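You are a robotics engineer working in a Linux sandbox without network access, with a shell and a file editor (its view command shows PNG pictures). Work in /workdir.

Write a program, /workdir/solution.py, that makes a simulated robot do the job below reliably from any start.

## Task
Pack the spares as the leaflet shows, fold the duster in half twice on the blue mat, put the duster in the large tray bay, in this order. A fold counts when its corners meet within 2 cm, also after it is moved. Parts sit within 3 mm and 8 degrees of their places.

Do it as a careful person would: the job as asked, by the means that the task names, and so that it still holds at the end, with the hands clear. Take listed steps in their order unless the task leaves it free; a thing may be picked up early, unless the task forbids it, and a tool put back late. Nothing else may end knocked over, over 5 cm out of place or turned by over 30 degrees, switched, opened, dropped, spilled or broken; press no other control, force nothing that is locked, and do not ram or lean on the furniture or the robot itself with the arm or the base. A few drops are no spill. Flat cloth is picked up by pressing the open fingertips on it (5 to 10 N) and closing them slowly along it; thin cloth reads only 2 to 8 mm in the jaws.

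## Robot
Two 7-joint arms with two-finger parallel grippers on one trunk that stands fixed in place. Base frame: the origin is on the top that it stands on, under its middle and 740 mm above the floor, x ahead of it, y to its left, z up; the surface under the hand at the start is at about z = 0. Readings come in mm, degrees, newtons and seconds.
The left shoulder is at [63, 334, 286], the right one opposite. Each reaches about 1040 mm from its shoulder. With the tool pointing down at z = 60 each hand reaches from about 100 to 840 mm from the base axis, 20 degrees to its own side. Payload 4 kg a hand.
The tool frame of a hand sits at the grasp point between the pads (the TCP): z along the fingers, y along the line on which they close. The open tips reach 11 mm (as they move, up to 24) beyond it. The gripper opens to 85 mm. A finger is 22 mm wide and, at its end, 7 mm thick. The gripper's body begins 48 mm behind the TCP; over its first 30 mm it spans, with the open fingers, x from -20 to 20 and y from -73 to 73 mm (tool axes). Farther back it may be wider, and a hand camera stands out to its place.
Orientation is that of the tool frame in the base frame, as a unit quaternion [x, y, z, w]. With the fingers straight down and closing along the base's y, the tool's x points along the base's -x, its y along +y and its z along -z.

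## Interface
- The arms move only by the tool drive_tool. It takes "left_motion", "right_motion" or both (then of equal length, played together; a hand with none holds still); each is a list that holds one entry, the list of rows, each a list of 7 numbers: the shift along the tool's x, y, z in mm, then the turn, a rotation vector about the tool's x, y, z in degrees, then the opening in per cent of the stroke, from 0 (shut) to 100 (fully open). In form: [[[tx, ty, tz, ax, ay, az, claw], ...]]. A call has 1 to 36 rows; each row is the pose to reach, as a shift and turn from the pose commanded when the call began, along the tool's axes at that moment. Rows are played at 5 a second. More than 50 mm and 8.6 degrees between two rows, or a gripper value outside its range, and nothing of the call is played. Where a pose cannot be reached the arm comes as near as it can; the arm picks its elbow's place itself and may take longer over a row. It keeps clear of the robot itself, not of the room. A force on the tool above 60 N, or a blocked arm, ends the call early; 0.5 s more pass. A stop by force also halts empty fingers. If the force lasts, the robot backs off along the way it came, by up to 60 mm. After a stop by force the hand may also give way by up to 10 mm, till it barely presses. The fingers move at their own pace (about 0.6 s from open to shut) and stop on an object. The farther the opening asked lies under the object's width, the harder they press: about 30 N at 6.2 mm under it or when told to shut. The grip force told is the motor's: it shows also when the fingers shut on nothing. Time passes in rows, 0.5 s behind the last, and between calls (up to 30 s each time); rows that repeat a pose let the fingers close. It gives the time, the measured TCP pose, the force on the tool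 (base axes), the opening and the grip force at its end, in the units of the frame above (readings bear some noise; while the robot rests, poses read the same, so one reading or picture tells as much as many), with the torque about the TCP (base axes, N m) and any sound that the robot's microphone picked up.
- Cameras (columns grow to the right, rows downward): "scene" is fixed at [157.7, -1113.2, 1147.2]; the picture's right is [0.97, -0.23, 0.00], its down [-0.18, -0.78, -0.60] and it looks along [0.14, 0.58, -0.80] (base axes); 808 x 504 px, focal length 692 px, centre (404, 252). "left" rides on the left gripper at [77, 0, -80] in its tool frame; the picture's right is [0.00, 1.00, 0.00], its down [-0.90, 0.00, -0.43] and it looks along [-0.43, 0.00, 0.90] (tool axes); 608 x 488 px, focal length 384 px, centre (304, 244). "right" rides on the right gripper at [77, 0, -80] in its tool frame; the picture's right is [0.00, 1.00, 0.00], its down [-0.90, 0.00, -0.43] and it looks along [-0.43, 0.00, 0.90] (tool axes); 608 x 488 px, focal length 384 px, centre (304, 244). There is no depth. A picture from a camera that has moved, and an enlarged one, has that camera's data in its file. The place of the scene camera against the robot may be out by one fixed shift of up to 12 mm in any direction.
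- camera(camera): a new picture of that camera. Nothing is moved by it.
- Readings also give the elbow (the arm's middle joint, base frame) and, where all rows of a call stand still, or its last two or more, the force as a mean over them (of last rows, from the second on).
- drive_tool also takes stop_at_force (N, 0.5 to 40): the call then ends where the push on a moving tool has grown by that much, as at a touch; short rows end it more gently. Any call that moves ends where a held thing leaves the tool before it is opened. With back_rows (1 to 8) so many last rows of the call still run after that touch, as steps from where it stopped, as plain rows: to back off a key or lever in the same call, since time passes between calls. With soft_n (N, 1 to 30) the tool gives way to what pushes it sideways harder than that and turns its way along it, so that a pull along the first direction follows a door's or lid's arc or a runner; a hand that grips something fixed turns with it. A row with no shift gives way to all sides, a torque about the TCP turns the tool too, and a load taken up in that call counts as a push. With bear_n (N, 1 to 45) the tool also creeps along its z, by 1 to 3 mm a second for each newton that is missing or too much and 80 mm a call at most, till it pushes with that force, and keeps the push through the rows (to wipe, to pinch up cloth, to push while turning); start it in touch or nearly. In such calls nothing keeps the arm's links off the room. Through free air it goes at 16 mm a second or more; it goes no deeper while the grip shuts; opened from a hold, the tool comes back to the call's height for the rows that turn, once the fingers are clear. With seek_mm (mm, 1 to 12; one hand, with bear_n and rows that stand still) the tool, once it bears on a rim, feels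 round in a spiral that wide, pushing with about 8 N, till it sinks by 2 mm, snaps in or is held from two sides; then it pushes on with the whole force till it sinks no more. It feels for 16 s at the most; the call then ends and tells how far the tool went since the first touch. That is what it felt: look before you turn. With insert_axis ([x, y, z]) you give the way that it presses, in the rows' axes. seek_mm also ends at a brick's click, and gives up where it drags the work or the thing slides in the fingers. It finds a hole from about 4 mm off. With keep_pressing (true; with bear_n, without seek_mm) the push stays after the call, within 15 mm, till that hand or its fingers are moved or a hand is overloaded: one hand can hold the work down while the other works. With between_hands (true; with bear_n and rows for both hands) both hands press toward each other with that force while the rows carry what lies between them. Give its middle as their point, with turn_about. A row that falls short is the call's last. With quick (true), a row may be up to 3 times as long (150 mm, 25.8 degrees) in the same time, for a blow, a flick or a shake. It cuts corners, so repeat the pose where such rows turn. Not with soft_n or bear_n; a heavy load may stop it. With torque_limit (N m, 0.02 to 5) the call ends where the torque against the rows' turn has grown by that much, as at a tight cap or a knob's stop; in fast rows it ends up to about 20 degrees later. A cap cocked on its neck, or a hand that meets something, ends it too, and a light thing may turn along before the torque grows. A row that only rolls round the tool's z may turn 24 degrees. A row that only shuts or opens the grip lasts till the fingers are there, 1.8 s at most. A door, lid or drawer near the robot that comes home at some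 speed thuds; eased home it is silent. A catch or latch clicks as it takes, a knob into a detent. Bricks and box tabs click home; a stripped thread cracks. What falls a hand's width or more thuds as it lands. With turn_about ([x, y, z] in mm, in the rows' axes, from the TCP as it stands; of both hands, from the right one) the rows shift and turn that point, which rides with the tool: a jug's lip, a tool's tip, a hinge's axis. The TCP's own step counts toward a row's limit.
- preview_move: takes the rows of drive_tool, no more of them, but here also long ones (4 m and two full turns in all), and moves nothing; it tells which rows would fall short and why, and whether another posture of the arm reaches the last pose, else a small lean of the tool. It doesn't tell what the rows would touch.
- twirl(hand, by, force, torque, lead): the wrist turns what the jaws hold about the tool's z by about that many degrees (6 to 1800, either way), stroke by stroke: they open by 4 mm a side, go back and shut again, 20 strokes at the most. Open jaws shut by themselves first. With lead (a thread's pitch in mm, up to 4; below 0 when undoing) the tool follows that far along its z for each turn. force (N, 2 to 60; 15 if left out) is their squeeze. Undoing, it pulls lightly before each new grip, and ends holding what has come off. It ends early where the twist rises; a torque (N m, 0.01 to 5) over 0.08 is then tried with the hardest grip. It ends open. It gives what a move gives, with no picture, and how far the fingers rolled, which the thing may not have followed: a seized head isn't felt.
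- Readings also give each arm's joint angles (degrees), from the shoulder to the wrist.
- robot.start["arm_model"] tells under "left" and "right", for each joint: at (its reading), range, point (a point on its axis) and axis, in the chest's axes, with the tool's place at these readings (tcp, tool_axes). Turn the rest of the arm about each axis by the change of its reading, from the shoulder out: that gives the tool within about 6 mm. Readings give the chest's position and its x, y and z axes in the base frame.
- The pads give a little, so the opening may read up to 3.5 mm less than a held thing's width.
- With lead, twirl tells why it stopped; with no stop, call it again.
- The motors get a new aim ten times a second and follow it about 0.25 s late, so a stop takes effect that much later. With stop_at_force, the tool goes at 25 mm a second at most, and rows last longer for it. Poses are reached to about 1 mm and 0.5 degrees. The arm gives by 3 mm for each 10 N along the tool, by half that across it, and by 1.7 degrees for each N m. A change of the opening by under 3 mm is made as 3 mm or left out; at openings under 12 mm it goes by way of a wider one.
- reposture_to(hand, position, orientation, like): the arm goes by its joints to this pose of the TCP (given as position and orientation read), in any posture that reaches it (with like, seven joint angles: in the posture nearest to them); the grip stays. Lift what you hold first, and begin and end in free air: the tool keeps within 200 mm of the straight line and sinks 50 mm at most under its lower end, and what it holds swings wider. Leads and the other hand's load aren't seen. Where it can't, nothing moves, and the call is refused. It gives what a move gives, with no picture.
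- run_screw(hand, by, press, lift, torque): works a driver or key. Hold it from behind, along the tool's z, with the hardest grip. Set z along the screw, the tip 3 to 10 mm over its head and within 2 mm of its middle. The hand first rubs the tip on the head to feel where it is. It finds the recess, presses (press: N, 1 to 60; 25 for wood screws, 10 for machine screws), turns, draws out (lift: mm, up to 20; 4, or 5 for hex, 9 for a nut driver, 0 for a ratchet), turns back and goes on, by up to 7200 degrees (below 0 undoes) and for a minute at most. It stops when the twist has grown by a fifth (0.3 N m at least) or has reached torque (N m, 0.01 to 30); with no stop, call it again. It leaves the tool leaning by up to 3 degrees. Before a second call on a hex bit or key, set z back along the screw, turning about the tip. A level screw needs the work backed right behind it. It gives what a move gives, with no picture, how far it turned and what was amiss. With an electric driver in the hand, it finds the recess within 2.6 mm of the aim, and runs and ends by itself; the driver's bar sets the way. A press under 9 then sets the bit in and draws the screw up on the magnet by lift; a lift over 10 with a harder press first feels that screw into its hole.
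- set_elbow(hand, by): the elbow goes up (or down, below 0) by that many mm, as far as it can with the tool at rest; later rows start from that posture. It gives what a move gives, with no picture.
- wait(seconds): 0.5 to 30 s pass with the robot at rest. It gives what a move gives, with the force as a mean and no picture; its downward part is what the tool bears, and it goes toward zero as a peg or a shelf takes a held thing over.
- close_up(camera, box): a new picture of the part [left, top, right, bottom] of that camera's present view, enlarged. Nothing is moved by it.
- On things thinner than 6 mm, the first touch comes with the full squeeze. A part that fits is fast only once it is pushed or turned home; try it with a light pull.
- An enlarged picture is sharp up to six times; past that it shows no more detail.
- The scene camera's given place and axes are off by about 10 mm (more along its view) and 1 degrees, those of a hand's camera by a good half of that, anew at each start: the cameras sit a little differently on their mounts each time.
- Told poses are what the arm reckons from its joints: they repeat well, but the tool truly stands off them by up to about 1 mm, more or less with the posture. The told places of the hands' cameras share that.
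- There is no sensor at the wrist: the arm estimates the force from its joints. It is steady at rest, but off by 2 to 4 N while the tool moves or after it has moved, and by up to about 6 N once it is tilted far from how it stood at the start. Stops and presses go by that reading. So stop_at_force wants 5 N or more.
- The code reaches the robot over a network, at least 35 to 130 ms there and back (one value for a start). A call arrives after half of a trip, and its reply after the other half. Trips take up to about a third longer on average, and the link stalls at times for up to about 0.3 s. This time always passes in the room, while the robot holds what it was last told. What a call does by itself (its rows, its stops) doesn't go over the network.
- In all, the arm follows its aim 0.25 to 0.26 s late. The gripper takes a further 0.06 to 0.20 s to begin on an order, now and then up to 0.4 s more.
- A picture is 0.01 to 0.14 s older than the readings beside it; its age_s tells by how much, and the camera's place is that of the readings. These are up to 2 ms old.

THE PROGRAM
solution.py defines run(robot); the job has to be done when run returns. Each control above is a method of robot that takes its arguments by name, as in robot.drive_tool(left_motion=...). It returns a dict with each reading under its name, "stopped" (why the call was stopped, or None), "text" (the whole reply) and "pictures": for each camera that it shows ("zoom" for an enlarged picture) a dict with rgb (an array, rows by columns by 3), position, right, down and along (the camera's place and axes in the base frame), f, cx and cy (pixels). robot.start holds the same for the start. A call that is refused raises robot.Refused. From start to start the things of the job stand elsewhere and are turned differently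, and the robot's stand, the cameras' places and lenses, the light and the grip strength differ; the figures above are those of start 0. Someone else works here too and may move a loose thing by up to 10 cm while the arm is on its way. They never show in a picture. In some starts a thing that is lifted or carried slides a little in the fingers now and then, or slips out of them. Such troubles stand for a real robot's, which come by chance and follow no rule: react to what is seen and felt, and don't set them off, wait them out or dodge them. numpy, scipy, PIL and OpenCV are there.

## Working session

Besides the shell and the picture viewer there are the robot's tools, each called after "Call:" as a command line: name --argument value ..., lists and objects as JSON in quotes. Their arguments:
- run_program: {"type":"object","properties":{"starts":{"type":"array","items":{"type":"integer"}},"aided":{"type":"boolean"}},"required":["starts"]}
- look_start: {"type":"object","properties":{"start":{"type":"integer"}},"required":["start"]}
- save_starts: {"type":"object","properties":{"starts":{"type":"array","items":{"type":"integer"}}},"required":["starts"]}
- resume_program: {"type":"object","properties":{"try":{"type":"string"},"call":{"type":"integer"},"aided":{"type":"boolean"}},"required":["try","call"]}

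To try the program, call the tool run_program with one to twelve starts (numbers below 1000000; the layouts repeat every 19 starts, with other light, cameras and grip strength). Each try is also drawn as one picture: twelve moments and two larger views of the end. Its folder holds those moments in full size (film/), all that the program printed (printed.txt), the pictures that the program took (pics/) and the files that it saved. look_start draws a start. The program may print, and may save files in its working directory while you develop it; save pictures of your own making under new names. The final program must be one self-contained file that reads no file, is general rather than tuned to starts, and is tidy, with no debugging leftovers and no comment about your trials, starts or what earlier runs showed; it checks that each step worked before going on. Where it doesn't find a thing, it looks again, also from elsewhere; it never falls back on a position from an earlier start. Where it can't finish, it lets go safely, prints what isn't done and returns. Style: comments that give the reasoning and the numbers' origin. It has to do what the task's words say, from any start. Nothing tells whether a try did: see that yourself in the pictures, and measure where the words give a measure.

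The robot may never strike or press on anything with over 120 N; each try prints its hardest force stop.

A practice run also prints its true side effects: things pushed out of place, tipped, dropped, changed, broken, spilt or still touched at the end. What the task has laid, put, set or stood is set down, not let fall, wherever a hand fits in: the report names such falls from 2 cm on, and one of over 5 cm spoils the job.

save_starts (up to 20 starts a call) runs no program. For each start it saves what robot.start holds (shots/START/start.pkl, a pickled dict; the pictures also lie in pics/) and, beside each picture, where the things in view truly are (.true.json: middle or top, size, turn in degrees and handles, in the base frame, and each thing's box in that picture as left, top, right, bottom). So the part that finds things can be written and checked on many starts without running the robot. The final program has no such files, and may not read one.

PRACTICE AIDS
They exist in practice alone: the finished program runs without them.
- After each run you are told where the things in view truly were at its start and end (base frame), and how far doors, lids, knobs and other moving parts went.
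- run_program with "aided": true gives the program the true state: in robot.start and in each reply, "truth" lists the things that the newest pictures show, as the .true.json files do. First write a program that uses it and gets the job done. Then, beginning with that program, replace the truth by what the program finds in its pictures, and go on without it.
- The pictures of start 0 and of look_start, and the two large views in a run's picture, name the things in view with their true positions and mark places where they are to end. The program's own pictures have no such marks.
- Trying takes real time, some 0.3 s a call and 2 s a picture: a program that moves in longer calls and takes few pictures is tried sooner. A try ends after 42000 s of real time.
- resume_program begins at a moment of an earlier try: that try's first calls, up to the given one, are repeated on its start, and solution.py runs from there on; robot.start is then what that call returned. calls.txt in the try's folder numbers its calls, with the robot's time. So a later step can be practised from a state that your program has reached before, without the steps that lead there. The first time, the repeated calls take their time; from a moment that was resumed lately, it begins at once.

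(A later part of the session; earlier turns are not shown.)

```bash
cd /workdir; tail -c +29001 dev/src/g_fold.py; cat dev/src/z_run.py; cat dev/st.py
```

```text
)
                log("  arched", snap=1)
                arms.play({hand: [pose(depth - P["mix"] * (ease - max(gap, 8)), gap, 0, z) for gap, z in easing(ease)]})
            else:
                arms.play({hand: shut}, bear_n=10)
            arms.go(3.0, **{hand: [arms.aim[hand].but(gap=0.0).shifted(4 * UP)] * 5})
            log("  taken", depth, draw, arms.width(hand), snap=1)
            # The top layer alone, doubled, reads 2 mm. A kink that stands across the jaws keeps them from the inner layers.
            if 2.2 < arms.width(hand) < (99 if ease or depth == depths[-1] else P["jam"]):
                return depth
            arms.go(**{hand: [pose(depth, gap, 0, 0) for gap in (14, 25, 40, 55, wide)]})
            arms.lift(110, hand)
            draw = 0.0
        return None

    def fold_twice(self, outline, quad, shift):
        """Turn the right end over onto the left one like a page. The top layer's corners lie `shift` to the
        right of the bottom one's. False if it wasn't got hold of."""
        arms, share = self.arms, 0.63   # held nearer the open side, which would otherwise trail behind
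        start, end = quad[:2] + (1 - share) * DUSTER / 2 * np.cross(unit(quad[0] - quad[1]), UP)
        along = unit(end - start)
        start, yaw = outline.edge(start, along), self.yaw - 90 + wrap(bearing(along) - self.yaw)
        if (depth := self.take_edge("left", start, along, yaw, 2, max(P["draw"] + share * shift, 0))) is None:
            return False
        held, hinge = arms.aim["left"].but(gap=0.0), at_height((start + end) / 2, 0)
        radius = (end - start) @ along / 2 - depth + P["radius"]
        # The fingers lean over with the page as far as the trunk lets them, so that the hem flops outward when they open.
        for lean in (35, 20, 5):
            arc = [Pose.of_tips(hinge - radius * np.cos(np.pi * t) * along + (8 + 10 * t + 0.8 * radius * np.sin(np.pi * t)) * UP,
                                yaw, -lean * t * along, 0.0) for t in np.linspace(0, 1, 9)[2:]]
            out = arc[-1].but(lean=-lean / 2 * along, gap=24.0)
            away = [out.shifted(45 * along + 2 * UP), out.shifted(50 * along + 60 * UP)]
            if arms.can({"left": [arc[-1].but(gap=24.0), *away]}):
                break
        arms.go(8.0, left=[held.shifted(3 * along + 15 * UP), held.shifted(18 * along + 40 * UP)])
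        arms.go(12.0, left=arc)
        arms.jaws(2, left=24.0)
        arms.go(6.0, left=away)
        log("  turned", lean, snap=1)
        for t in (0.62, 0.88):
            self.smooth(t * quad[1] + (1 - t) * quad[2] - (92 if depth < 70 else 118) * along, along, 4, 5.0)
        return True

    def measure(self, hand, place, height, length):
        """Outline and corners of the folded duster, the open right and left ones first; no corners unless it
        is half its width by this length."""
        self.bench.park(OTHER[hand])
        outline = self.view_of(hand, place, height)
        if not outline.area:
            return outline, None
        quad = outline.quad(self.mat.yaw)
        log(" measure", lengths(quad), *outline.misfit(quad), outline.whole, snap=1)
        slack = 18 if length > DUSTER else (18, 18, 30, 30)   # a pleat away from the open corner does no harm
        return outline, quad if np.all(abs(lengths(quad) - (length, DUSTER / 2 + 3) * 2) < slack) else None

    def apart(self, hand, place):
        """How far the corners of the twice folded duster are from meeting."""
        outline, quad = self.measure(hand, place, 330, DUSTER / 2 + 3)
        if quad is None:
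            return np.inf
        top, other = self.corner(hand, quad, 1)
        self.sure = [top]
        # A lower layer that falls short is hidden, but it leaves its other half longer than half the duster.
        # Across the first fold the stack is 5 mm wider anyway, as that fold's two halves never lie quite flush.
        tip = outline.points[np.argsort(np.linalg.norm(outline.points - quad[1], axis=1))[:80]]
        excess = max(((tip - quad[k]) @ unit(quad[1] - quad[k])).max() - DUSTER / 2 - more for k, more in ((0, -1), (2, 4)))
        log(" APART", hand, np.linalg.norm(top - other), np.linalg.norm((top - quad[1])[:2]), 2 * excess, snap=1)
        return max(2 * excess, *(np.linalg.norm((top - p)[:2]) for p in (other, quad[1])))

    def fold(self, limit):
        """Spread it and fold it twice. Gives how far its corners are from meeting."""
        if (flat := self.spread()) is None:
            return np.inf
        self.fold_once(*flat)
        self.sure = []
        for _ in range(3):
            outline, quad = self.measure("left", self.mat(30, 95), 500, DUSTER + 6)
            if quad is None:
                break
            tops, others = map(np.array, zip(*(self.corner("left", quad, k) for k in (0, 1))))
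            along, misses = unit(quad[0] - quad[1]), np.linalg.norm((tops - quad[:2])[:, :2], axis=1)
            log(" HALF", *misses, *np.linalg.norm(tops - others, axis=1), (tops - others).sum(axis=0) @ along)
            if np.linalg.norm(tops - others, axis=1).max() > min(limit, P["half"]):
                break
            if self.fold_twice(outline, quad, (tops - others).sum(axis=0) @ along):   # the bottom layer shows at one end only
                if (short := (self.corner("left", quad, 1)[0] - quad[1]) @ along) > 32:   # its hem still lies curled back
                    self.sweep_out(0.9 * quad[1] + 0.1 * quad[2], -along, short / 2, 4)
                return self.apart("left", (quad[1] + quad[2]) / 2 + DUSTER / 4 * along)
        return np.inf

    # ---- putting away

    def stow(self):
        """Take it by the second fold, which leaves its corners untouched, and lay it in the bay.
        False if it wasn't got hold of."""
        arms, tray, share = self.arms, self.bench.tray, P["share"]
        for _ in range(2):
            outline, quad = self.measure("left", self.mat(-45, 110), 330, DUSTER / 2 + 3)
            if quad is None:
                return False
            ahead = unit(quad[0] + quad[3] - quad[1] - quad[2])
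            edge = outline.edge(share * quad[0] + (1 - share) * quad[3], -ahead)
            if depth := self.take_edge("right", edge, -ahead, 135 + wrap(bearing(ahead) - 45), 4, 0, P['ease']):
                break
        else:
            return False

        def pose(place, z, way, lean=20, gap=0.0):   # the fingers point back to the cloth that trails from them
            return Pose.of_tips(at_height(place, z), 135 + wrap(bearing(way) - 45), -lean * way, gap)
        start = edge - (depth - 4) * ahead
        gate = tray(-175, -35)
        way = unit(at_height(gate - start - 25 * ahead, 0))
        arms.go(10.0, right=[pose(start + 3 * ahead, 18, ahead, 15), pose(start + 25 * ahead, 40, unit(ahead + way))])
        arms.go(15.0, right=[pose(start + 25 * ahead + 50 * way, 45, way), pose(gate - 30 * way, 50, way), pose(gate, 60, unit(way + tray.u))])
        log("  gate", arms.width("right"), snap=1)
        path = ((-110, 62, 20), (-50, 56, 20), (0, 32, 20), (45, 12, 15))
        arms.go(12.0, right=[pose(tray(u, -64), z, tray.u, lean) for u, z, lean in path])
        log("  landed", arms.width("right"), snap=1)
        arms.jaws(3, right=40.0)
        arms.lift(120, "right")
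        log("  opened", snap=1)
        self.pat(tray(25, -64), tray(60, -64), 3, 6)
        return True

    def in_bay(self):
        """Whether all of it lies within the bay's walls."""
        tray = self.bench.tray
        outline = self.view_of("right", tray(*BAY_CENTRE), 330)
        return outline.area > 0 and np.all(abs(tray.local(outline.points) - BAY_CENTRE) < BAY_HALF)


def astride(pin, way, yaw, gap, above):
    """The pose with the outside of one fingertip at `pin`, and the other finger along `way`, that far `above` it."""
    lean = np.arcsin(above / (gap + 7))
    return Pose.of_tips(pin + (gap / 2 + 7) * (np.cos(lean) * way + np.sin(lean) * UP), yaw, np.degrees(lean) * way, gap)


def closing(wide, end=0):
    """Openings for a slow pinch. Under 12 mm each step would go by way of a wider one, so the last stretch is one step."""
    return [wide, wide, wide, *np.arange(wide - 4, max(end + 3, 12.5), -4), end, end, end]


def easing(gap):
    """Openings and rises by which pressing fingers come off the mat and shut on the ridge between them."""
    return (gap, 1), (gap, 3), (gap - 4, 4), ((gap + 9) / 2, 5), (13, 5), (0, 5), (0, 5), (0, 5)


ROUNDS = 10
LIMITS = ((30, 19), (45, 19))
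P = dict(beyond=28, mix=0.5, half=21, jam=7.5, natural=0.6, radius=12, draw=19, share=0.5, wide1=45, ease1=0, depths=(61, 74, 67), nose=(77, 77, 67), ease=27)


# --------------------------------------------------------------------------- the job

def log(*words, show=False, snap=0, once=0):
    pass


def fold_and_stow(bench, packer):
    """Begin again from the open duster until it lies in the bay with its corners together."""
    folder = Folder(bench)
    for on_mat, in_bay in LIMITS:
        if folder.fold(on_mat) < on_mat:
            if packer and not packer.sits(SPARES[-1]):
                packer.misplaced()   # finds the tray anew
            if folder.stow() and folder.in_bay() and folder.apart("right", bench.tray(*BAY_CENTRE)) < in_bay:
                return
        log(" REDO", round(bench.arms.now["time_s"]))
    raise Trouble("the duster does not lie in the bay with its corners together")


def clear_hands(bench):
    """Set down whatever a hand still holds, and take both out of the way."""
    arms = bench.arms
    for hand in HANDS:
        if arms.gripping(hand):
            arms.touch(hand, max(arms.aim[hand].place[2] - 30, 1), 6)
            arms.jaws(3, **{hand: min(arms.width(hand) + 20, STROKE)})
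        arms.lift(HOVER, hand)
    for hand in HANDS:
        bench.park(hand)


def run(robot):
    bench = Bench(robot)
    packer = Packer(bench)
    undone = "the spares are not packed, and the duster is not folded or put away"
    try:
        bench.get_bearings()
        packer.pack_all()
        undone = "the duster is not folded and put away"
        fold_and_stow(bench, packer)
        undone = "the spares are not all in place"
        if wrong := packer.misplaced():
            raise Trouble(f"the {wrong[0].name} has left its holder")
        print("Done: the spares are packed, and the folded duster lies in the bay.")
    except (Trouble, robot.Refused) as trouble:
        print(f"Not done: {undone} ({trouble}).")
    clear_hands(bench)
"""dev: statistics harness for whole cloth runs (truth at each snap, corners listed top layer first)"""
import sys; sys.path.insert(0,'/workdir/dev')
from ex import *
ORD=[None]; B=[None]; SV0=[]; SIDES=['turned']
def corners(r=None):
    t=cl.TRUTH[0] if r is None else next((t for t in r.get('truth',[]) if t['name']=='duster'),None)
    return np.array(t['own_corners']) if t and 'own_corners' in t else None
def text(C):
    if C is None: return ''
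    b=B[0]; C=C if ORD[0] is None else C[ORD[0]]
    return show(np.c_[b.mat.local(C),C[:,2]])
def snap(name,s):
    b=B[0]
    if isinstance(s,View):
        C=corners(); name=name.strip()
        if C is not None and ORD[0] is not None and name in('tip','corner') and cl.spread_of(C)<60:
            keep(s.plan(s.rgb,Frame(C.mean(0),b.mat.yaw+90),10,64,.4)[40:280,:320],f'{dv.start_no()}:{dv.CALLS[0]} {name} {cl.spread_of(C):.0f}')
        elif name=='raised': keep(s.rgb,f'{dv.start_no()}:{dv.CALLS[0]} {name}')
        return text(C)
    if name.strip() in('measure','APART','FLAT','lower'): return text(corners())
    if name.strip() in SIDES:
        if not SV0: SV0.append(View(b.robot.camera(camera='scene')['pictures']['scene']))
        h='left' if name.strip() in('turned','taken') else 'right'
        x,y=SV0[0].project(at_height(b.arms.measured(h).place-40*b.mat.u,20)); r=b.robot.close_up(camera='scene',box=[int(x-80),int(y-60),int(x+80),int(y+60)])
        keep(r['pictures']['zoom']['rgb'],f'{dv.start_no()}:{dv.CALLS[0]} '+name); return text(corners(r))
    return text(corners(b.robot.camera(camera='scene'))) if cl.TRUTH[0] else ''
_fold_once=Folder.fold_once
def fold_once(s,quad,*a):
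    C=corners()
    if C is not None: ORD[0]=[int(np.linalg.norm(C-quad[k],axis=1).argmin()) for k in(3,0,1,2)]
    dv.log(' FLAT',round(s.arms.now['time_s']),text(C)); pickle.dump(ORD[0],open('ord.pkl','wb'))
    return _fold_once(s,quad,*a)
import pickle
Folder.fold_once=fold_once
def attach(b,run=None):
    B[0]=b; dv.SNAP[0]=snap; dv.QUIET=True
    if run: ORD[0]=pickle.load(open(f'/workdir/runs/{run}/ord.pkl','rb')); pickle.dump(ORD[0],open('ord.pkl','wb'))
def whole(robot,pack=True,**p):
    """the real program, with logging"""
    main.P.update(p); init=main.Bench.__init__
    def hook(s,r): init(s,r); attach(s)
    main.Bench.__init__=hook
    if pack: return main.run(robot)
    b=Bench(robot); b.get_bearings()
    try: main.fold_and_stow(b,None); print('done')
    except Trouble as t: print(t)


def once(robot,**p):
    """cloth only; fold 1 is repeated once if need be, and whatever comes of fold 2 is stowed"""
    main.P.update(p); main.ROUNDS=7; b=Bench(robot); attach(b); b.get_bearings(); F=Folder(b); turned=[]
    if p.get('pack'):
        try: Packer(b).pack_all(); print('packed',round(b.arms.now['time_s']))
        except Trouble as t: print('PACK FAILED',t); main.clear_hands(b)
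    _m=F.fold_twice
    def m(*a): r=_m(*a); r and turned.append(1); return r
    F.fold_twice=m
    try:
        for k in range(p.get("tries",1)):
            d=F.fold(45)
            if turned: break
            dv.log(' REDO',round(b.arms.now['time_s']))
        else: return
        ok=F.stow(); dv.log(' STOWED',ok)
        if ok: F.apart('right',b.tray(*BAY_CENTRE)); dv.log(' IN BAY',F.in_bay())
    except Trouble as t: print(t)
_measure=Folder.measure
def measure(s,hand,place,height,length):
    o,q=_measure(s,hand,place,height,length)
    if length>200 and o.area: keep(o.view.plan(o.view.rgb,Frame(place,s.mat.yaw+90),8,160,1)[40:280],f'{dv.start_no()}:{dv.CALLS[0]} half')
    if hand=='right' and o.area: keep(o.view.rgb[:330,84:524],f'{dv.start_no()}:{dv.CALLS[0]} bay')
    return o,q
Folder.measure=measure
```

```bash
cd /workdir; cat dev/src/a_head.py dev/src/c_move.py dev/src/d_bench.py
```

```text
"""Pack the spares, fold the duster twice on the mat and lay it in the large tray bay.

Lengths are in mm and angles in degrees. Sizes of the things are their catalogue sizes;
where the things stand is always read from the pictures of the two hand cameras.
"""
import cv2
import numpy as np
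from scipy import ndimage
from scipy.optimize import least_squares
from scipy.spatial.transform import Rotation

HANDS = ("left", "right")
UP = np.array([0.0, 0.0, 1.0])
STROKE = 85.0                              # full opening of the jaws
CAMERA_AT = np.array([77.0, 0.0, -80.0])   # hand camera in the tool frame
CAMERA_TILT = 25.5                         # its axis against the tool's: asin(0.43)
WRIST = 310.0                              # TCP to the centre of the wrist
SHOULDER = {"left": np.array([63.0, 334, 286]), "right": np.array([63.0, -334, 286])}
FOLDED_ARM = 262.0                         # least shoulder-to-wrist span the elbow allows

# The tray in its own frame: u along the rows of holders, v from the bay to the holders.
TRAY_HALF = (113.0, 165.0)
TRAY_FLOOR, TRAY_RIM = 4.0, 24.0
BAY_CENTRE, BAY_HALF = (0.0, -64.0), (110.0, 95.0)
DIVIDER = 31.0                             # v of the wall between the bay and the holders
RING_TOP, RING_WALL = 20.0, 3.0
MAT_HALF, MAT_TOP = 190.0, 3.0
DUSTER = 270.0                             # side of the open duster


class Spare:
    """A part. `bands` are its stretches as (colour, width, (from height, to height)), the telling one
    first; `tips` is the height above its foot at which the fingertips hold it; `seat` is its holder
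    in the tray frame and `holder` that holder's colour."""

    def __init__(self, name, size, height, bands, tips, seat, holder):
        self.name, self.size, self.height, self.bands = name, size, height, bands
        self.tips, self.seat, self.holder = tips, seat, holder
        self.colour, _, self.band = bands[0]
        self.boxy = size[0] != size[1]
        self.two_headed = bands[0][0] == bands[-1][0]   # both ends look alike from afar
        self.radius = np.hypot(*size) / 2 if self.boxy else size[0] / 2
        self.play = 1.0 if self.boxy else 1.5     # between it and its holder, each side
        self.skin, self.normals, self.paint = self.sample()
        self.colours = np.array([colour for colour, _, _ in bands])[self.paint]

    def sample(self):
        """Some 300 evenly spread points of the surface, with their normals and their band's number."""
        x, y, z = grid = np.mgrid[-20:20, -20:20, -2:66] + 0.5
        solid = np.zeros(x.shape, int)
        for k, (_, width, (low, high)) in enumerate(self.bands):
            across = (abs(x) < width / 2) & (abs(y) < self.size[1] / 2) if self.boxy else np.hypot(x, y) < width / 2
            solid[across & (low < z) & (z < high)] = k + 1
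        slope = -np.array(np.gradient(ndimage.gaussian_filter(np.float32(solid > 0), 1.0)))
        shell = np.flatnonzero((solid > 0) & ~ndimage.binary_erosion(solid > 0))
        chosen = np.random.default_rng(0).permutation(shell)[:300]
        normals = slope.reshape(3, -1).T[chosen]
        normals /= np.linalg.norm(normals, axis=1, keepdims=True) + 1e-9
        return grid.reshape(3, -1).T[chosen] + normals / 2, normals, solid.ravel()[chosen] - 1


def nozzle(colour, u):
    return Spare(colour + " nozzle", (18, 18), 46, ((colour, 18, (13, 31)), ("brass", 18, (0, 13))), 19, (u, 65), colour)


# In the order of the leaflet's steps 2 to 7, each with the holder that the leaflet shows.
SPARES = (
    Spare("oil dropper", (30, 30), 74, (("amber", 30, (1, 47)), ("amber", 23, (47, 52)), ("plain", 16, (52, 64))),
          26, (-81, 129), "amber"),
    Spare("grease pot", (36, 36), 32, (("blue", 36, (24, 32)), ("plain", 34, (0, 24))), 20, (-27, 129), "blue"),
    Spare("test wire spool", (33, 33), 34, (("black", 33, (32, 34)), ("copper", 30, (2, 32)), ("black", 33, (0, 2))),
          20, (27, 129), "brown"),
    Spare("fuse pack", (36, 22), 32, (("plain", 36, (0, 32)),), 19, (81, 129), "bright"),
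    Spare("spare sensor", (22, 22), 46, (("black", 22, (36, 46)), ("plain", 21, (0, 36))), 22, (81, 65), "black"),
    nozzle("green", 27), nozzle("yellow", -27), nozzle("red", -81),
)
RINGED = tuple(s for s in SPARES if s.holder in ("amber", "blue", "green", "yellow", "red"))   # these mark the tray


class Trouble(Exception):
    """A step that could not be finished."""


def heading(angle):
    a = np.radians(angle)
    return np.array([np.cos(a), np.sin(a), 0.0])


def bearing(d):
    return np.degrees(np.arctan2(d[1], d[0]))


def wrap(angle, period=360.0):
    return (angle + period / 2) % period - period / 2


def unit(d):
    return d / max(np.linalg.norm(d), 1e-9)


def at_height(p, z):
    return np.array([p[0], p[1], z], float)


class Frame:
    """A place and a turn on the table; calling it maps (u, v, z) to the base frame."""

    def __init__(self, centre, yaw):
        self.centre, self.yaw = at_height(centre, 0), float(yaw)
        self.u, self.v = heading(yaw), heading(yaw + 90)

    def __call__(self, u, v, z=0.0):
        u, v, z = (np.asarray(x, float)[..., None] for x in (u, v, z))
        return self.centre + u * self.u + v * self.v + z * UP

    def local(self, p):
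        d = np.asarray(p, float)[..., :2] - self.centre[:2]
        return np.stack([d @ self.u[:2], d @ self.v[:2]], -1)


# --------------------------------------------------------------------------- motion

def tip_length(gap):
    """How far the fingertips stand beyond the TCP: the linkage draws them back as the jaws open."""
    return float(np.interp(gap, (0, 20, 45, 60, STROKE), (24, 24, 21.5, 18, 11)))


class Pose:
    """A TCP pose. At yaw 0 the jaws close along the base's y, and the camera is always on the side
    yaw + 180. `lean` is a level vector: where the fingers point, and by how many degrees off plumb.
    The wrists can turn from yaw -30 to 300, so yaws are never wrapped."""

    def __init__(self, place, yaw, lean=np.zeros(3), gap=None):
        self.place, self.yaw, self.lean, self.gap = np.array(place, float), yaw, np.array(lean, float), gap

    @property
    def turn(self):
        tip = Rotation.from_rotvec(np.cross(self.lean, UP), degrees=True)
        return tip * Rotation.from_euler("z", self.yaw, degrees=True) * Rotation.from_quat([0, 1, 0, 0])

    def but(self, **changes):
        return Pose(**{**vars(self), **changes})

    def shifted(self, d):
        return self.but(place=self.place + d)

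    def toward(self, other, t):
        mix = [a + t * (b - a) for a, b in zip((self.place, self.yaw, self.lean), (other.place, other.yaw, other.lean))]
        return Pose(*mix, other.gap)

    def eased(self, hand, way=None):
        """Near its own foot the arm can't hold the tool plumb, as the elbow folds only so far. Lean the
        fingers toward `way` (by default toward the foot) until the wrist is far enough out."""
        way = unit(at_height(SHOULDER[hand] - self.place, 0)) if way is None else way
        for extra in np.arange(0, 45, 0.5):
            pose = self.but(lean=self.lean + extra * way)
            if np.linalg.norm(pose.place - pose.turn.apply(WRIST * UP) - SHOULDER[hand]) >= FOLDED_ARM:
                break
        return pose

    @staticmethod
    def of_tips(tips, yaw, lean, gap):
        """The pose that has the middle between the fingertips at `tips`."""
        pose = Pose(tips, yaw, lean, gap)
        return pose.shifted(-pose.turn.apply(tip_length(gap) * UP))

    @staticmethod
    def looking(target, distance, yaw, slant=0.0, gap=0.0):
        """The pose whose camera looks at `target`, `slant` degrees off straight down."""
        pose = Pose(target, yaw, (CAMERA_TILT - slant) * heading(yaw + 180), gap)
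        axis = np.array([-np.sin(np.radians(CAMERA_TILT)), 0, np.cos(np.radians(CAMERA_TILT))])
        return pose.shifted(-pose.turn.apply(distance * axis + CAMERA_AT))


def row_count(legs, step, turn):
    """How many rows of that length and turn the longest of these pairs of poses needs."""
    return max(int(np.ceil(max(np.linalg.norm(a.place - b.place) / step, (abs(a.yaw - b.yaw) + np.linalg.norm(a.lean - b.lean)) / turn, 1)))
               for a, b in legs)


class Arms:
    """Absolute moves on top of drive_tool, whose rows count from the pose last commanded."""

    def __init__(self, robot):
        self.robot, self.now = robot, robot.start
        self.aim, self.unsure = {}, set()
        for hand in HANDS:
            self.aim[hand] = self.measured(hand, 0.0).but(gap=min(self.width(hand), STROKE))

    def measured(self, hand, near=None):
        turn = Rotation.from_quat(self.now[hand + "_orientation"])
        axis = turn.apply(UP)
        lean = unit(at_height(axis, 0)) * np.degrees(np.arccos(np.clip(-axis[2], -1, 1)))
        yaw = bearing((Rotation.from_rotvec(np.cross(UP, lean), degrees=True) * turn).apply([-1, 0, 0]))
        near = self.aim[hand].yaw if near is None else near
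        gap = self.aim[hand].gap if hand in self.aim else None
        return Pose(self.now[hand + "_position"], near + wrap(yaw - near), lean, gap)

    def width(self, hand):
        return self.now[hand + "_gripper_width"]

    def gripping(self, hand):
        return self.width(hand) > 0.45 and self.now[hand + "_grip_force"] > 2.5   # one layer of cloth reads 0.5 mm or more

    def force(self, hand):
        return np.array(self.now[hand + "_contact_force"], float)

    def motions(self, rows):
        """{hand: [Pose, ...]} as the robot takes it: along the tool's axes, from the pose last commanded."""
        motions = {}
        for hand, poses in rows.items():
            back = self.aim[hand].turn.inv()
            motions[hand + "_motion"] = [[
                [*back.apply(p.place - self.aim[hand].place).tolist(),
                 *(back * p.turn).as_rotvec(degrees=True).tolist(),
                 float(np.clip((p.gap or 0) / STROKE * 100, 0, 100))] for p in poses]]
        return motions

    def can(self, rows):
        """Whether the arms could pass through {hand: [Pose, ...]}, by the robot's own reckoning."""
        # The way there is split in two, so that a turn by over 180 degrees can be told from one the other way round.
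        motions = self.motions({hand: [self.aim[hand].toward(poses[0], 0.5), *poses] for hand, poses in rows.items()})
        for (steps,) in motions.values():
            for before, row in zip(steps, steps[1:]):
                turn = np.array(row[3:6])
                row[3:6] = min(turn, turn - 360 * unit(turn), key=lambda t: np.linalg.norm(t - before[3:6])).tolist()
        return "fall short" not in self.robot.preview_move(**motions)["text"]

    def play(self, rows, **options):
        """Drive through {hand: [Pose, ...]}. True if every row was played and reached."""
        for first in range(0, len(next(iter(rows.values()))), 36):
            chunk = {hand: poses[first:first + 36] for hand, poses in rows.items()}
            self.now = self.robot.drive_tool(**self.motions(chunk), **options)
            done = not self.now["stopped"]
            for hand, poses in chunk.items():
                self.aim[hand] = poses[-1]
                there = self.measured(hand)
                off = np.linalg.norm(there.place - poses[-1].place)
                twist = np.degrees((there.turn.inv() * poses[-1].turn).magnitude())
                loaded = np.linalg.norm(self.force(hand)) > 5
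                # After a stop or a press the robot's aim is only roughly known, and a loaded arm gives:
                # take the reading for it, and once more when the hand is next in free air.
                if self.now["stopped"] or "bear_n" in options or off > 8 or twist > 3:
                    self.aim[hand] = there
                    self.unsure.add(hand)
                    done = done and ("bear_n" in options or (off < 15 and twist < 5))
                elif not loaded and (hand in self.unsure or off > 2.5 or twist > 1):
                    self.aim[hand] = there
                    self.unsure.discard(hand)
            if not done:
                return False
        return True

    def go(self, step=45.0, ease=None, **ways):
        """Straight lines through the waypoints given as left= and right=, `step` mm a row. Other
        keywords go to drive_tool. A waypoint without a gap keeps the jaws as they are."""
        options = {k: ways.pop(k) for k in list(ways) if k not in HANDS}
        ways = {hand: way if isinstance(way, list) else [way] for hand, way in ways.items()}
        rows = {hand: [self.aim[hand]] for hand in ways}
        for goals in zip(*ways.values()):
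            legs = {}
            for hand, goal in zip(ways, goals):
                start = rows[hand][-1]
                legs[hand] = start, goal.but(gap=start.gap if goal.gap is None else goal.gap).eased(hand, ease)
            count = row_count(legs.values(), step, 6.5)
            for k in range(1, count + 1):
                # A row may turn by 8.6 degrees. Where the easing sets in suddenly, one has to be split.
                row = {hand: (rows[hand][-1], a.toward(b, k / count).eased(hand, ease)) for hand, (a, b) in legs.items()}
                parts = row_count(row.values(), 49.0, 8.2)
                for hand, (a, b) in row.items():
                    rows[hand] += [a.toward(b, j / parts) for j in range(1, parts + 1)]
        return self.play({hand: r[1:] for hand, r in rows.items()}, **options)

    def reposture(self, hand, pose, joints):
        """Go there by the joints, into the posture nearest to these angles, if the robot finds a way."""
        try:
            self.now = self.robot.reposture_to(hand=hand, position=pose.place.tolist(),
                                               orientation=pose.turn.as_quat().tolist(), like=joints)
        except self.robot.Refused:
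            return
        self.aim[hand] = self.measured(hand, pose.yaw)

    def settle(self, hand, pose):
        """Go there and take out what the joints' friction leaves over, about a millimetre."""
        self.go(30.0, **{hand: pose})
        for _ in range(2):
            there = self.measured(hand)
            if np.linalg.norm((there.place - pose.place)[:2]) < 0.4:
                break
            self.aim[hand] = there
            self.go(**{hand: pose})

    def jaws(self, steps=1, **gaps):
        self.play({hand: [self.aim[hand].but(gap=self.aim[hand].gap + (gap - self.aim[hand].gap) * k / steps)
                          for k in range(1, steps + 1)] for hand, gap in gaps.items()})

    def lift(self, z, *hands, step=30.0):
        """Straight up to that height, for those of the hands that are lower."""
        ways = {h: self.aim[h].but(place=at_height(self.aim[h].place, z)) for h in hands if self.aim[h].place[2] < z}
        return self.go(step, **ways) if ways else True

    def touch(self, hand, depth, force=5.0):
        """Sink by `depth` at most, until something is felt. True if it was."""
        self.go(3.0, stop_at_force=force, **{hand: self.aim[hand].shifted(-depth * UP)})
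        return "force" in (self.now["stopped"] or "")


# --------------------------------------------------------------------------- the bench

PARKED = {"left": Pose((220, 110, 330), 135), "right": Pose((420, -470, 330), 135)}
ELBOW_UP = {"left": [54, -5, 0, 107, 0, 78, -2], "right": [-21, 10, 0, 91, 0, 79, -21]}   # joints there, with the rolls at 0
HOVER = 165.0   # TCP height from which what lies under the tool shows clear of the fingers and their load


class Bench:
    """The robot with what it has learnt about its cameras and the table."""

    def __init__(self, robot):
        self.robot, self.arms = robot, Arms(robot)
        self.mount = {hand: np.zeros(6) for hand in HANDS}
        self.white = {hand: np.ones(3) for hand in HANDS}
        self.tray = self.mat = None

    def look(self, hand, pose=None):
        if pose is not None:
            self.arms.go(**{hand: pose})
        picture = self.robot.camera(camera=hand)["pictures"][hand]
        return View(picture, self.mount[hand], self.white[hand])

    def park(self, hand):
        """Up and back toward the arm's own side, in one line: a stretched arm can't go straight up.
        Work near its foot can wind the upper arm round, which would cost it reach; that is undone here."""
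        arms, pose = self.arms, PARKED[hand]
        if np.linalg.norm(arms.aim[hand].place - pose.place) > 5:
            arms.go(**{hand: pose})
        if abs(np.subtract(arms.now[hand + "_joint angles"], ELBOW_UP[hand])).max() > 35:
            arms.reposture(hand, pose, ELBOW_UP[hand])

    def find_tray(self):
        """Look over the right arm's part of the table until the tray shows."""
        for x, y in ((400, -430), (480, -300), (420, -600), (300, -560), (560, -460)):
            tray = self.look("right", Pose((x, y, 330), 135)).tray()
            if tray is not None:
                self.tray = tray
                return
        raise Trouble("the tray was not found")

    def rings(self, view, reach, spares=RINGED):
        """Sightings of those empty holders that lie clear of the picture's edge and the fingers."""
        found = []
        for spare in spares:
            x, y = view.project(self.tray(*spare.seat, RING_TOP / 2))
            if 35 < x < 573 and 35 < y < (255 if abs(x - 304) < 150 else 300):
                centre, quality = view.holder(spare, self.tray, reach)
                if quality > 0.4:
                    found.append((view, spare, view.project(centre)))
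        return found

    def learn_tray(self):
        """Find the tray. Its grey floor tells the right camera's colour cast, its rings the true mount."""
        self.find_tray()
        # Near and far, turned and shifted: only so do a mount's shift and its twist come apart.
        views = [self.look("right", Pose(self.tray(u, v, z), self.tray.yaw + yaw)) for u, v, z, yaw in
                 ((-30, 30, 300, 180), (-20, 90, 170, 180), (-30, 70, 160, 265), (40, 110, 290, 265), (-30, 110, 170, 90))]
        floor = np.concatenate([view.plan(view.rgb, Frame(self.tray(u, -10), 0), TRAY_FLOOR, 16, 2).reshape(-1, 3)
                                for view in views for u in (-55, 55)])
        grey = np.median(floor[floor.min(axis=1) > 75], axis=0)   # not the fingers, nor outside the picture
        self.white["right"] = grey / grey[1]
        for view in views:
            view.set_white(self.white["right"])
        for reach in (20, 5):
            seen = [s for view in views for s in self.rings(view, reach)]
            if len(seen) < 10:
                return False
            self.mount["right"], self.tray, miss = fit_mount(
                views, lambda tray: [view.project(tray(*spare.seat, (TRAY_FLOOR + RING_TOP) / 2)) - px for view, spare, px in seen],
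                self.tray, self.mount["right"])
        log("calibrated right", self.mount["right"], len(seen), miss, self.tray.centre, self.tray.yaw)
        return miss < 0.6

    def learn_mat(self):
        """Find the mat, with its u toward the tray. Its blue and its edges calibrate the left camera."""
        for x, y in ((130, -110), (300, -100), (200, 50), (250, -220)):
            view = self.look("left", Pose.looking((x, y, 0), 480, 135))
            if (mat := view.mat()) is not None:
                break
        else:
            return False
        toward = bearing(self.tray.centre - mat.centre)
        self.mat = mat = Frame(mat.centre, toward + wrap(mat.yaw - toward, 90))
        blue = np.median(view.rgb[view.colour("mat") > 0.9], axis=0)
        self.white["left"] = blue / blue[1] / np.exp((-0.31, 0, 0.26))   # the mat's own colour under white light
        views = [self.look("left", Pose.looking(mat(u, v), distance, mat.yaw + yaw, slant)) for u, v, distance, yaw, slant in
                 ((-40, 40, 480, 180, 0), (-110, 150, 240, 180, 25), (-70, 90, 330, 100, 20), (90, 110, 250, 180, 5), (20, 90, 400, 260, 10))]
        for reach in (25, 6):
            seen = [(view, k, view.mat_edge(Frame(self.mat.centre, self.mat.yaw + k), reach)) for view in views for k in (0, 90, 180, 270)]
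            if sum(len(px) for _, _, px in seen) < 60:
                return False
            self.mount["left"], self.mat, miss = fit_mount(
                views, lambda mat: [(Frame(mat.centre, mat.yaw + k).local(view.hit(px, MAT_TOP))[:, 0] - MAT_HALF)
                                    * view.f / view.place[2] for view, k, px in seen], self.mat, self.mount["left"])
        log("calibrated left", self.mount["left"], sum(len(px) for _, _, px in seen), miss, self.mat.centre, self.mat.yaw, show=True)
        return miss < 0.6

    def get_bearings(self):
        self.arms.jaws(left=0, right=0)   # shut fingers hide least of the picture
        self.park("left")
        if not any(self.learn_tray() for _ in range(3)):
            raise Trouble("the right camera could not be calibrated on the tray's rings")
        self.park("right")
        if not any(self.learn_mat() for _ in range(3)):
            raise Trouble("the blue mat was not found")
        self.park("left")
```

```bash
cd /workdir; cat dev/src/f_outline.py; cat > solution.py <<'E'
import sys; sys.path.insert(0,'/workdir/dev')
import st, dv
def run(robot):
    pass
E
```

```text
# --------------------------------------------------------------------------- the duster's shape

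class Corner:
    """A tip of the silhouette: where it is, the ways its two edges run, the angle between them, and
    how like a square corner of one flat layer it is (0 to 1). A place on a hem may stand in for the
    corner that lies `short` mm farther on."""

    def __init__(self, place, edges, angle, clean, short=0.0):
        self.place, self.edges, self.angle, self.clean, self.short = place, edges, angle, clean, short

    def among(self, places):
        return any(np.hypot(*(self.place - p)[:2]) < 35 for p in places)


class Outline:
    """The duster's silhouette on the level z: `points` in the base frame, anticlockwise, a millimetre apart."""
    HALF = 400

    def __init__(self, view, z):
        self.view, self.frame = view, Frame(view.place, 0)
        cover = np.uint8(self.plan(view.colour("orange"), z) > 0.5)
        blobs = cv2.findContours(cv2.morphologyEx(cover, cv2.MORPH_OPEN, np.ones((3, 3), np.uint8)),
                                 cv2.RETR_EXTERNAL, cv2.CHAIN_APPROX_NONE)[0]
        blob = max(blobs, key=cv2.contourArea, default=None)
        self.area = 0.0 if blob is None else cv2.contourArea(blob)
        if self.area < 3500:   # the oil dropper has its colour too, but even a tight wad is larger
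            self.area = 0.0
            return
        self.mask = cv2.drawContours(np.zeros_like(cover), [blob], 0, 1, -1) > 0
        ring = blob[:, 0, ::-1] - float(self.HALF)
        ring = ring if cv2.contourArea(np.float32(ring), oriented=True) > 0 else ring[::-1]
        ring = ndimage.gaussian_filter1d(ring, 1.2, axis=0, mode="wrap")
        run = np.r_[0, np.cumsum(np.linalg.norm(np.diff(ring, axis=0), axis=1))]
        self.points = self.frame(*(np.interp(np.arange(run[-1]), run, x) for x in ring.T), z)
        self.middle = self.frame(*(np.argwhere(self.mask).mean(axis=0) - self.HALF), z)
        x, y = view.project(self.points).T
        # Shut fingers reach up to row 310 in the middle of the picture, their knuckles to row 420.
        self.whole = bool(np.all((abs(x - 304) < 298) & (y > 5) & (y < np.clip(250 + abs(x - 304), 304, 410))))
        # Where the cloth slopes, its nap shines pale; the edge of a layer casts a shadow.
        depth, light = (cv2.GaussianBlur(self.plan(image, z), (0, 0), 1.5) for image in (view.rg - view.bg, view.light))
        self.flat = self.mask & (depth > np.percentile(depth[self.mask], 85) - 0.22) & (np.hypot(*np.gradient(light)) < 0.02)

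    def plan(self, image, z):
        return self.view.plan(image, self.frame, z, self.HALF, 1.0)

    def likeness(self, place, inward, angle, radius):
        """How well the cloth round `place` agrees with a flat wedge of that angle: overlap over union."""
        u, v = np.mgrid[-radius:radius + 1, -radius:radius + 1]
        near = np.hypot(u, v) < radius
        wedge = near & (abs(wrap(bearing((u, v)) - inward)) < angle / 2)
        a, b = np.round(self.frame.local(place)).astype(int) + self.HALF
        mask, flat = (np.pad(m, radius)[a:a + len(u), b:b + len(u)] for m in (self.mask, self.flat))
        return (flat & wedge).sum() / (mask & near | wedge).sum()

    def corners(self):
        ahead, back = (np.roll(self.points, k, axis=0) - self.points for k in (-26, 26))
        angles = (bearing(back.T) - bearing(ahead.T)) % 360
        found = []
        for i in np.flatnonzero((angles == ndimage.minimum_filter1d(angles, 41, mode="wrap")) & (angles < 135)):
            ring = np.roll(self.points, -i, axis=0)
            found.append(Corner(ring[0], [unit(ring[40 * k] - ring[6 * k]) for k in (1, -1)], angles[i],
                                self.likeness(ring[0], bearing(ahead[i]) + angles[i] / 2, 90, 50)))
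        return found

    def pairs(self):
        """Places that two hands might take: any two tips, or a clean corner and a place far along its hem.
        The corner at that hem's end is often doubled over, and only falls open if it is left free."""
        corners = self.corners()
        pairs = [(a, b) for a in corners for b in corners if a is not b]
        for corner in (c for c in corners if c.clean > 0.6):
            ring = np.roll(self.points, -np.linalg.norm(self.points - corner.place, axis=1).argmin(), axis=0)
            for k in (1, -1):
                end, held = ring[240 * k % len(ring)], ring[220 * k % len(ring)]
                if np.linalg.norm(end - corner.place) > 232 and self.straight(corner.place, end):
                    back = unit(ring[190 * k] - end)
                    stand_in = Corner(end, [back], 180, self.likeness(held, bearing(back) - 90 * k, 180, 32), DUSTER - 240)
                    pairs += [(corner, stand_in), (stand_in, corner)]
        return pairs

    def farthest(self, way):
        return self.points[np.argmax(self.points @ way)]

    def straight(self, a, b):
        """Whether the silhouette runs straight from a to b."""
        along = a + np.linspace(0.1, 0.9, 17)[:, None] * (b - a)
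        return np.linalg.norm(along[:, None] - self.points, axis=2).min(axis=1).max() < 12

    def edge(self, near, inward):
        """The place by `near` where a finger that comes along `inward` meets the silhouette."""
        way = Frame(near, bearing(inward))
        x, y = way.local(self.points).T
        met = x[(abs(y) < 11) & (abs(x) < 45)]
        return way(np.median(met) if len(met) else 0.0, 0, near[2])

    def quad(self, yaw):
        """Corners of the four straight lines that fit it best, anticlockwise from the one nearest to yaw + 45."""
        centre, _, turn = cv2.minAreaRect(np.float32(self.points[:, :2]))
        lines = []
        for k in range(4):
            side = Frame(centre, yaw + wrap(turn - yaw, 90) + 90 * k)
            x, y = side.local(self.points).T
            on = self.points[(x > 0.5 * x.max()) & (abs(y) < 0.75 * abs(y).max()), :2]
            dx, dy, x0, y0 = cv2.fitLine(np.float32(on), cv2.DIST_L1, 0, 0.01, 0.001).ravel()
            lines.append((dy, -dx, dx * y0 - dy * x0))
        meets = np.cross(lines, np.roll(lines, -1, axis=0))
        return np.c_[meets[:, :2] / meets[:, 2:], np.full(4, self.points[0, 2])]

    def misfit(self, quad):
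        """How far each corner of the quad is from the silhouette, and the silhouette at worst from its sides."""
        sides = np.float32(quad[:, :2])
        return (np.linalg.norm(quad[:, None] - self.points, axis=2).min(axis=1),
                max(abs(cv2.pointPolygonTest(sides, (float(x), float(y)), True)) for x, y, _ in self.points[::3]))


def layers_at(view, frame):
    """Of a stack that fills the quarter u, v < 0 of `frame`: the corner of its top layer, and the corner
    that shows farthest from it, each as (u, v). The edge of a layer shows on the next one as a thin dark line."""
    half, step = 70, 0.5
    blobs, _ = ndimage.label(view.plan(view.colour("orange"), frame, frame.centre[2] + 7, half, step) > 0.5)
    cover = np.uint8(blobs == np.bincount(blobs.ravel(), blobs.ravel() > 0).argmax())   # not the amber spares beside it
    inner = np.float32(cv2.erode(cover, np.ones((7, 7), np.uint8)))
    light = view.plan(view.light + view.rg / 2, frame, frame.centre[2] + 7, half, step) * inner
    wide, fine = (cv2.GaussianBlur(light, (0, 0), s) / (cv2.GaussianBlur(inner, (0, 0), s) + 1e-6) for s in (5, 1))
    # Averaged along either hem, the line has no gaps where the layers touch, and the grain is down to 0.005.
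    lines = np.max([ndimage.gaussian_filter((wide - fine) * inner, blur) for blur in ((9, 0), (0, 9))], axis=0)
    marks, _ = ndimage.label(lines > 0.019, np.ones((3, 3)))
    spans = np.array([0] + [np.hypot(a.stop - a.start, b.stop - b.start) * step for a, b in ndimage.find_objects(marks)])
    free = (cover > 0) & (spans[marks] < 18)
    # Rays from well inside end where the top layer does.
    ways, reach = np.array([heading(a)[:2] for a in np.arange(0, 91)]), np.arange(0, 100, step)
    cells = (-48 + ways[:, None] * reach[:, None] + half) / step
    ends = ndimage.median_filter(reach[ndimage.map_coordinates(free, cells.T, order=0).argmin(axis=0)], 5)
    rim = -48 + ways * ends[:, None]
    cloth = np.argwhere(cover) * step - half
    top, tips = rim[rim.sum(axis=1).argmax()], cloth[(cloth @ [[1, 1, 0.4], [0.4, 1, 1]]).argmax(axis=0)]
    return top, tips[np.linalg.norm(tips - top, axis=1).argmax()]


def lengths(quad):
    """Of a quad's sides: far, left, near, right."""
    return np.linalg.norm(quad - np.roll(quad, -1, axis=0), axis=1)


def outward(quad, k):
    """The way that halves a quad's corner."""
    return unit(unit(quad[k] - quad[k ^ 1]) + unit(quad[k] - quad[3 - k]))
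```

Call:
run_program --starts '[0]' --aided true

```text
start 0: the program ran to its end; ended at 0 s after 0 calls; force stops 0; side effects: none; picture: runs/196_start0/film.png
truly, at the start (base frame, mm): spares tray middle [389.0, -438.0, 12.0], turned -45.0 degrees; red wire nozzle middle [608.0, -462.0, 23.0], turned -26.0 degrees; yellow wire nozzle middle [434.0, -600.0, 23.0], turned -18.0 degrees; green wire nozzle middle [576.0, -572.0, 23.0], turned -57.0 degrees; spare sensor middle [660.0, -409.0, 23.0], turned -68.0 degrees; oil dropper middle [600.0, -630.0, 37.0], turned -82.0 degrees; grease pot middle [521.0, -691.0, 16.0], turned -14.0 degrees; test wire spool middle [541.0, -516.0, 17.0], turned -57.0 degrees; fuse pack middle [497.0, -552.0, 16.0], turned -34.0 degrees; duster middle [184.0, -192.0, 23.0], its own corners [[86.0, -217.0, 16.0], [173.0, -241.0, 5.0], [193.0, -240.0, 18.0], [220.0, -118.0, 4.0]], 24% lying open; blue mat top [159.0, -202.0, 3.0], turned -45.0 degrees; large tray bay top [344.0, -483.0, 4.0], turned -45.0 degrees; leaflet middle [567.0, -94.0, 133.0], turned -63.0 degrees
truly, at the end (base frame, mm): spares tray middle [389.0, -438.0, 12.0], turned -45.0 degrees; red wire nozzle middle [608.0, -462.0, 23.0], turned -26.0 degrees; yellow wire nozzle middle [434.0, -600.0, 23.0], turned -18.0 degrees; green wire nozzle middle [576.0, -572.0, 23.0], turned -57.0 degrees; spare sensor middle [660.0, -409.0, 23.0], turned -68.0 degrees; oil dropper middle [600.0, -630.0, 37.0], turned -82.0 degrees; grease pot middle [521.0, -691.0, 16.0], turned -14.0 degrees; test wire spool middle [541.0, -516.0, 17.0], turned -57.0 degrees; fuse pack middle [497.0, -552.0, 16.0], turned -34.0 degrees; duster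 middle [184.0, -192.0, 23.0], its own corners [[86.0, -217.0, 16.0], [173.0, -241.0, 5.0], [193.0, -240.0, 18.0], [220.0, -118.0, 4.0]], 24% lying open; blue mat top [159.0, -202.0, 3.0], turned -45.0 degrees; large tray bay top [344.0, -483.0, 4.0], turned -45.0 degrees; leaflet middle [567.0, -94.0, 133.0], turned -63.0 degrees
```

```bash
cd /workdir; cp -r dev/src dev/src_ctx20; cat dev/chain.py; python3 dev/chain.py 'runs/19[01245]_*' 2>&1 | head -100
```

```text
"""per attempt: half fold, stack on mat, nose width, stack in bay (rel. L4), and what the program measured"""
import sys,glob,re,numpy as np
def cs(l): return np.array([[float(x) for x in m] for m in re.findall(r'(-?\d+),(-?\d+),(-?\d+)',l)])
def rel(C): return ' '.join('%3d,%3d,%2d'%tuple(c-C[3]) for c in C[:3])
def sp(C,n): return max(np.linalg.norm((a-b)[:n]) for a in C for b in C)
for d in [d for g in sys.argv[1].split(',') for d in sorted(glob.glob('/workdir/runs/'+g))]:
    row=None
    def out():
        if row and len(row)>2: print(' | '.join(row))
    for l in open(d+'/log.txt'):
        if ' FLAT ' in l: out(); row=[d[-11:-8]+'/'+d.split('start')[1]]; st=0; w=[]
        if not row: continue
        C=cs(l)
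        if ' measure ' in l and st==0 and len(C)==4: row.append('TB %3d,%3d %3d,%3d'%(*(C[2]-C[3])[:2],*(C[1]-C[0])[:2])); st=1
        if ' taken ' in l: t=l.split(); w.append(t[4]); last=C
        if ' APART ' in l and len(C)==4:
            t=l.split(); row.append('%-8s'%'/'.join(w[-2:])+rel(C)+' =%2d/%2d'%(sp(C,2),sp(C,3))+' m'+','.join('%2d'%float(x) for x in t[3:6] if ',' not in x)); w=[]
    out()
```

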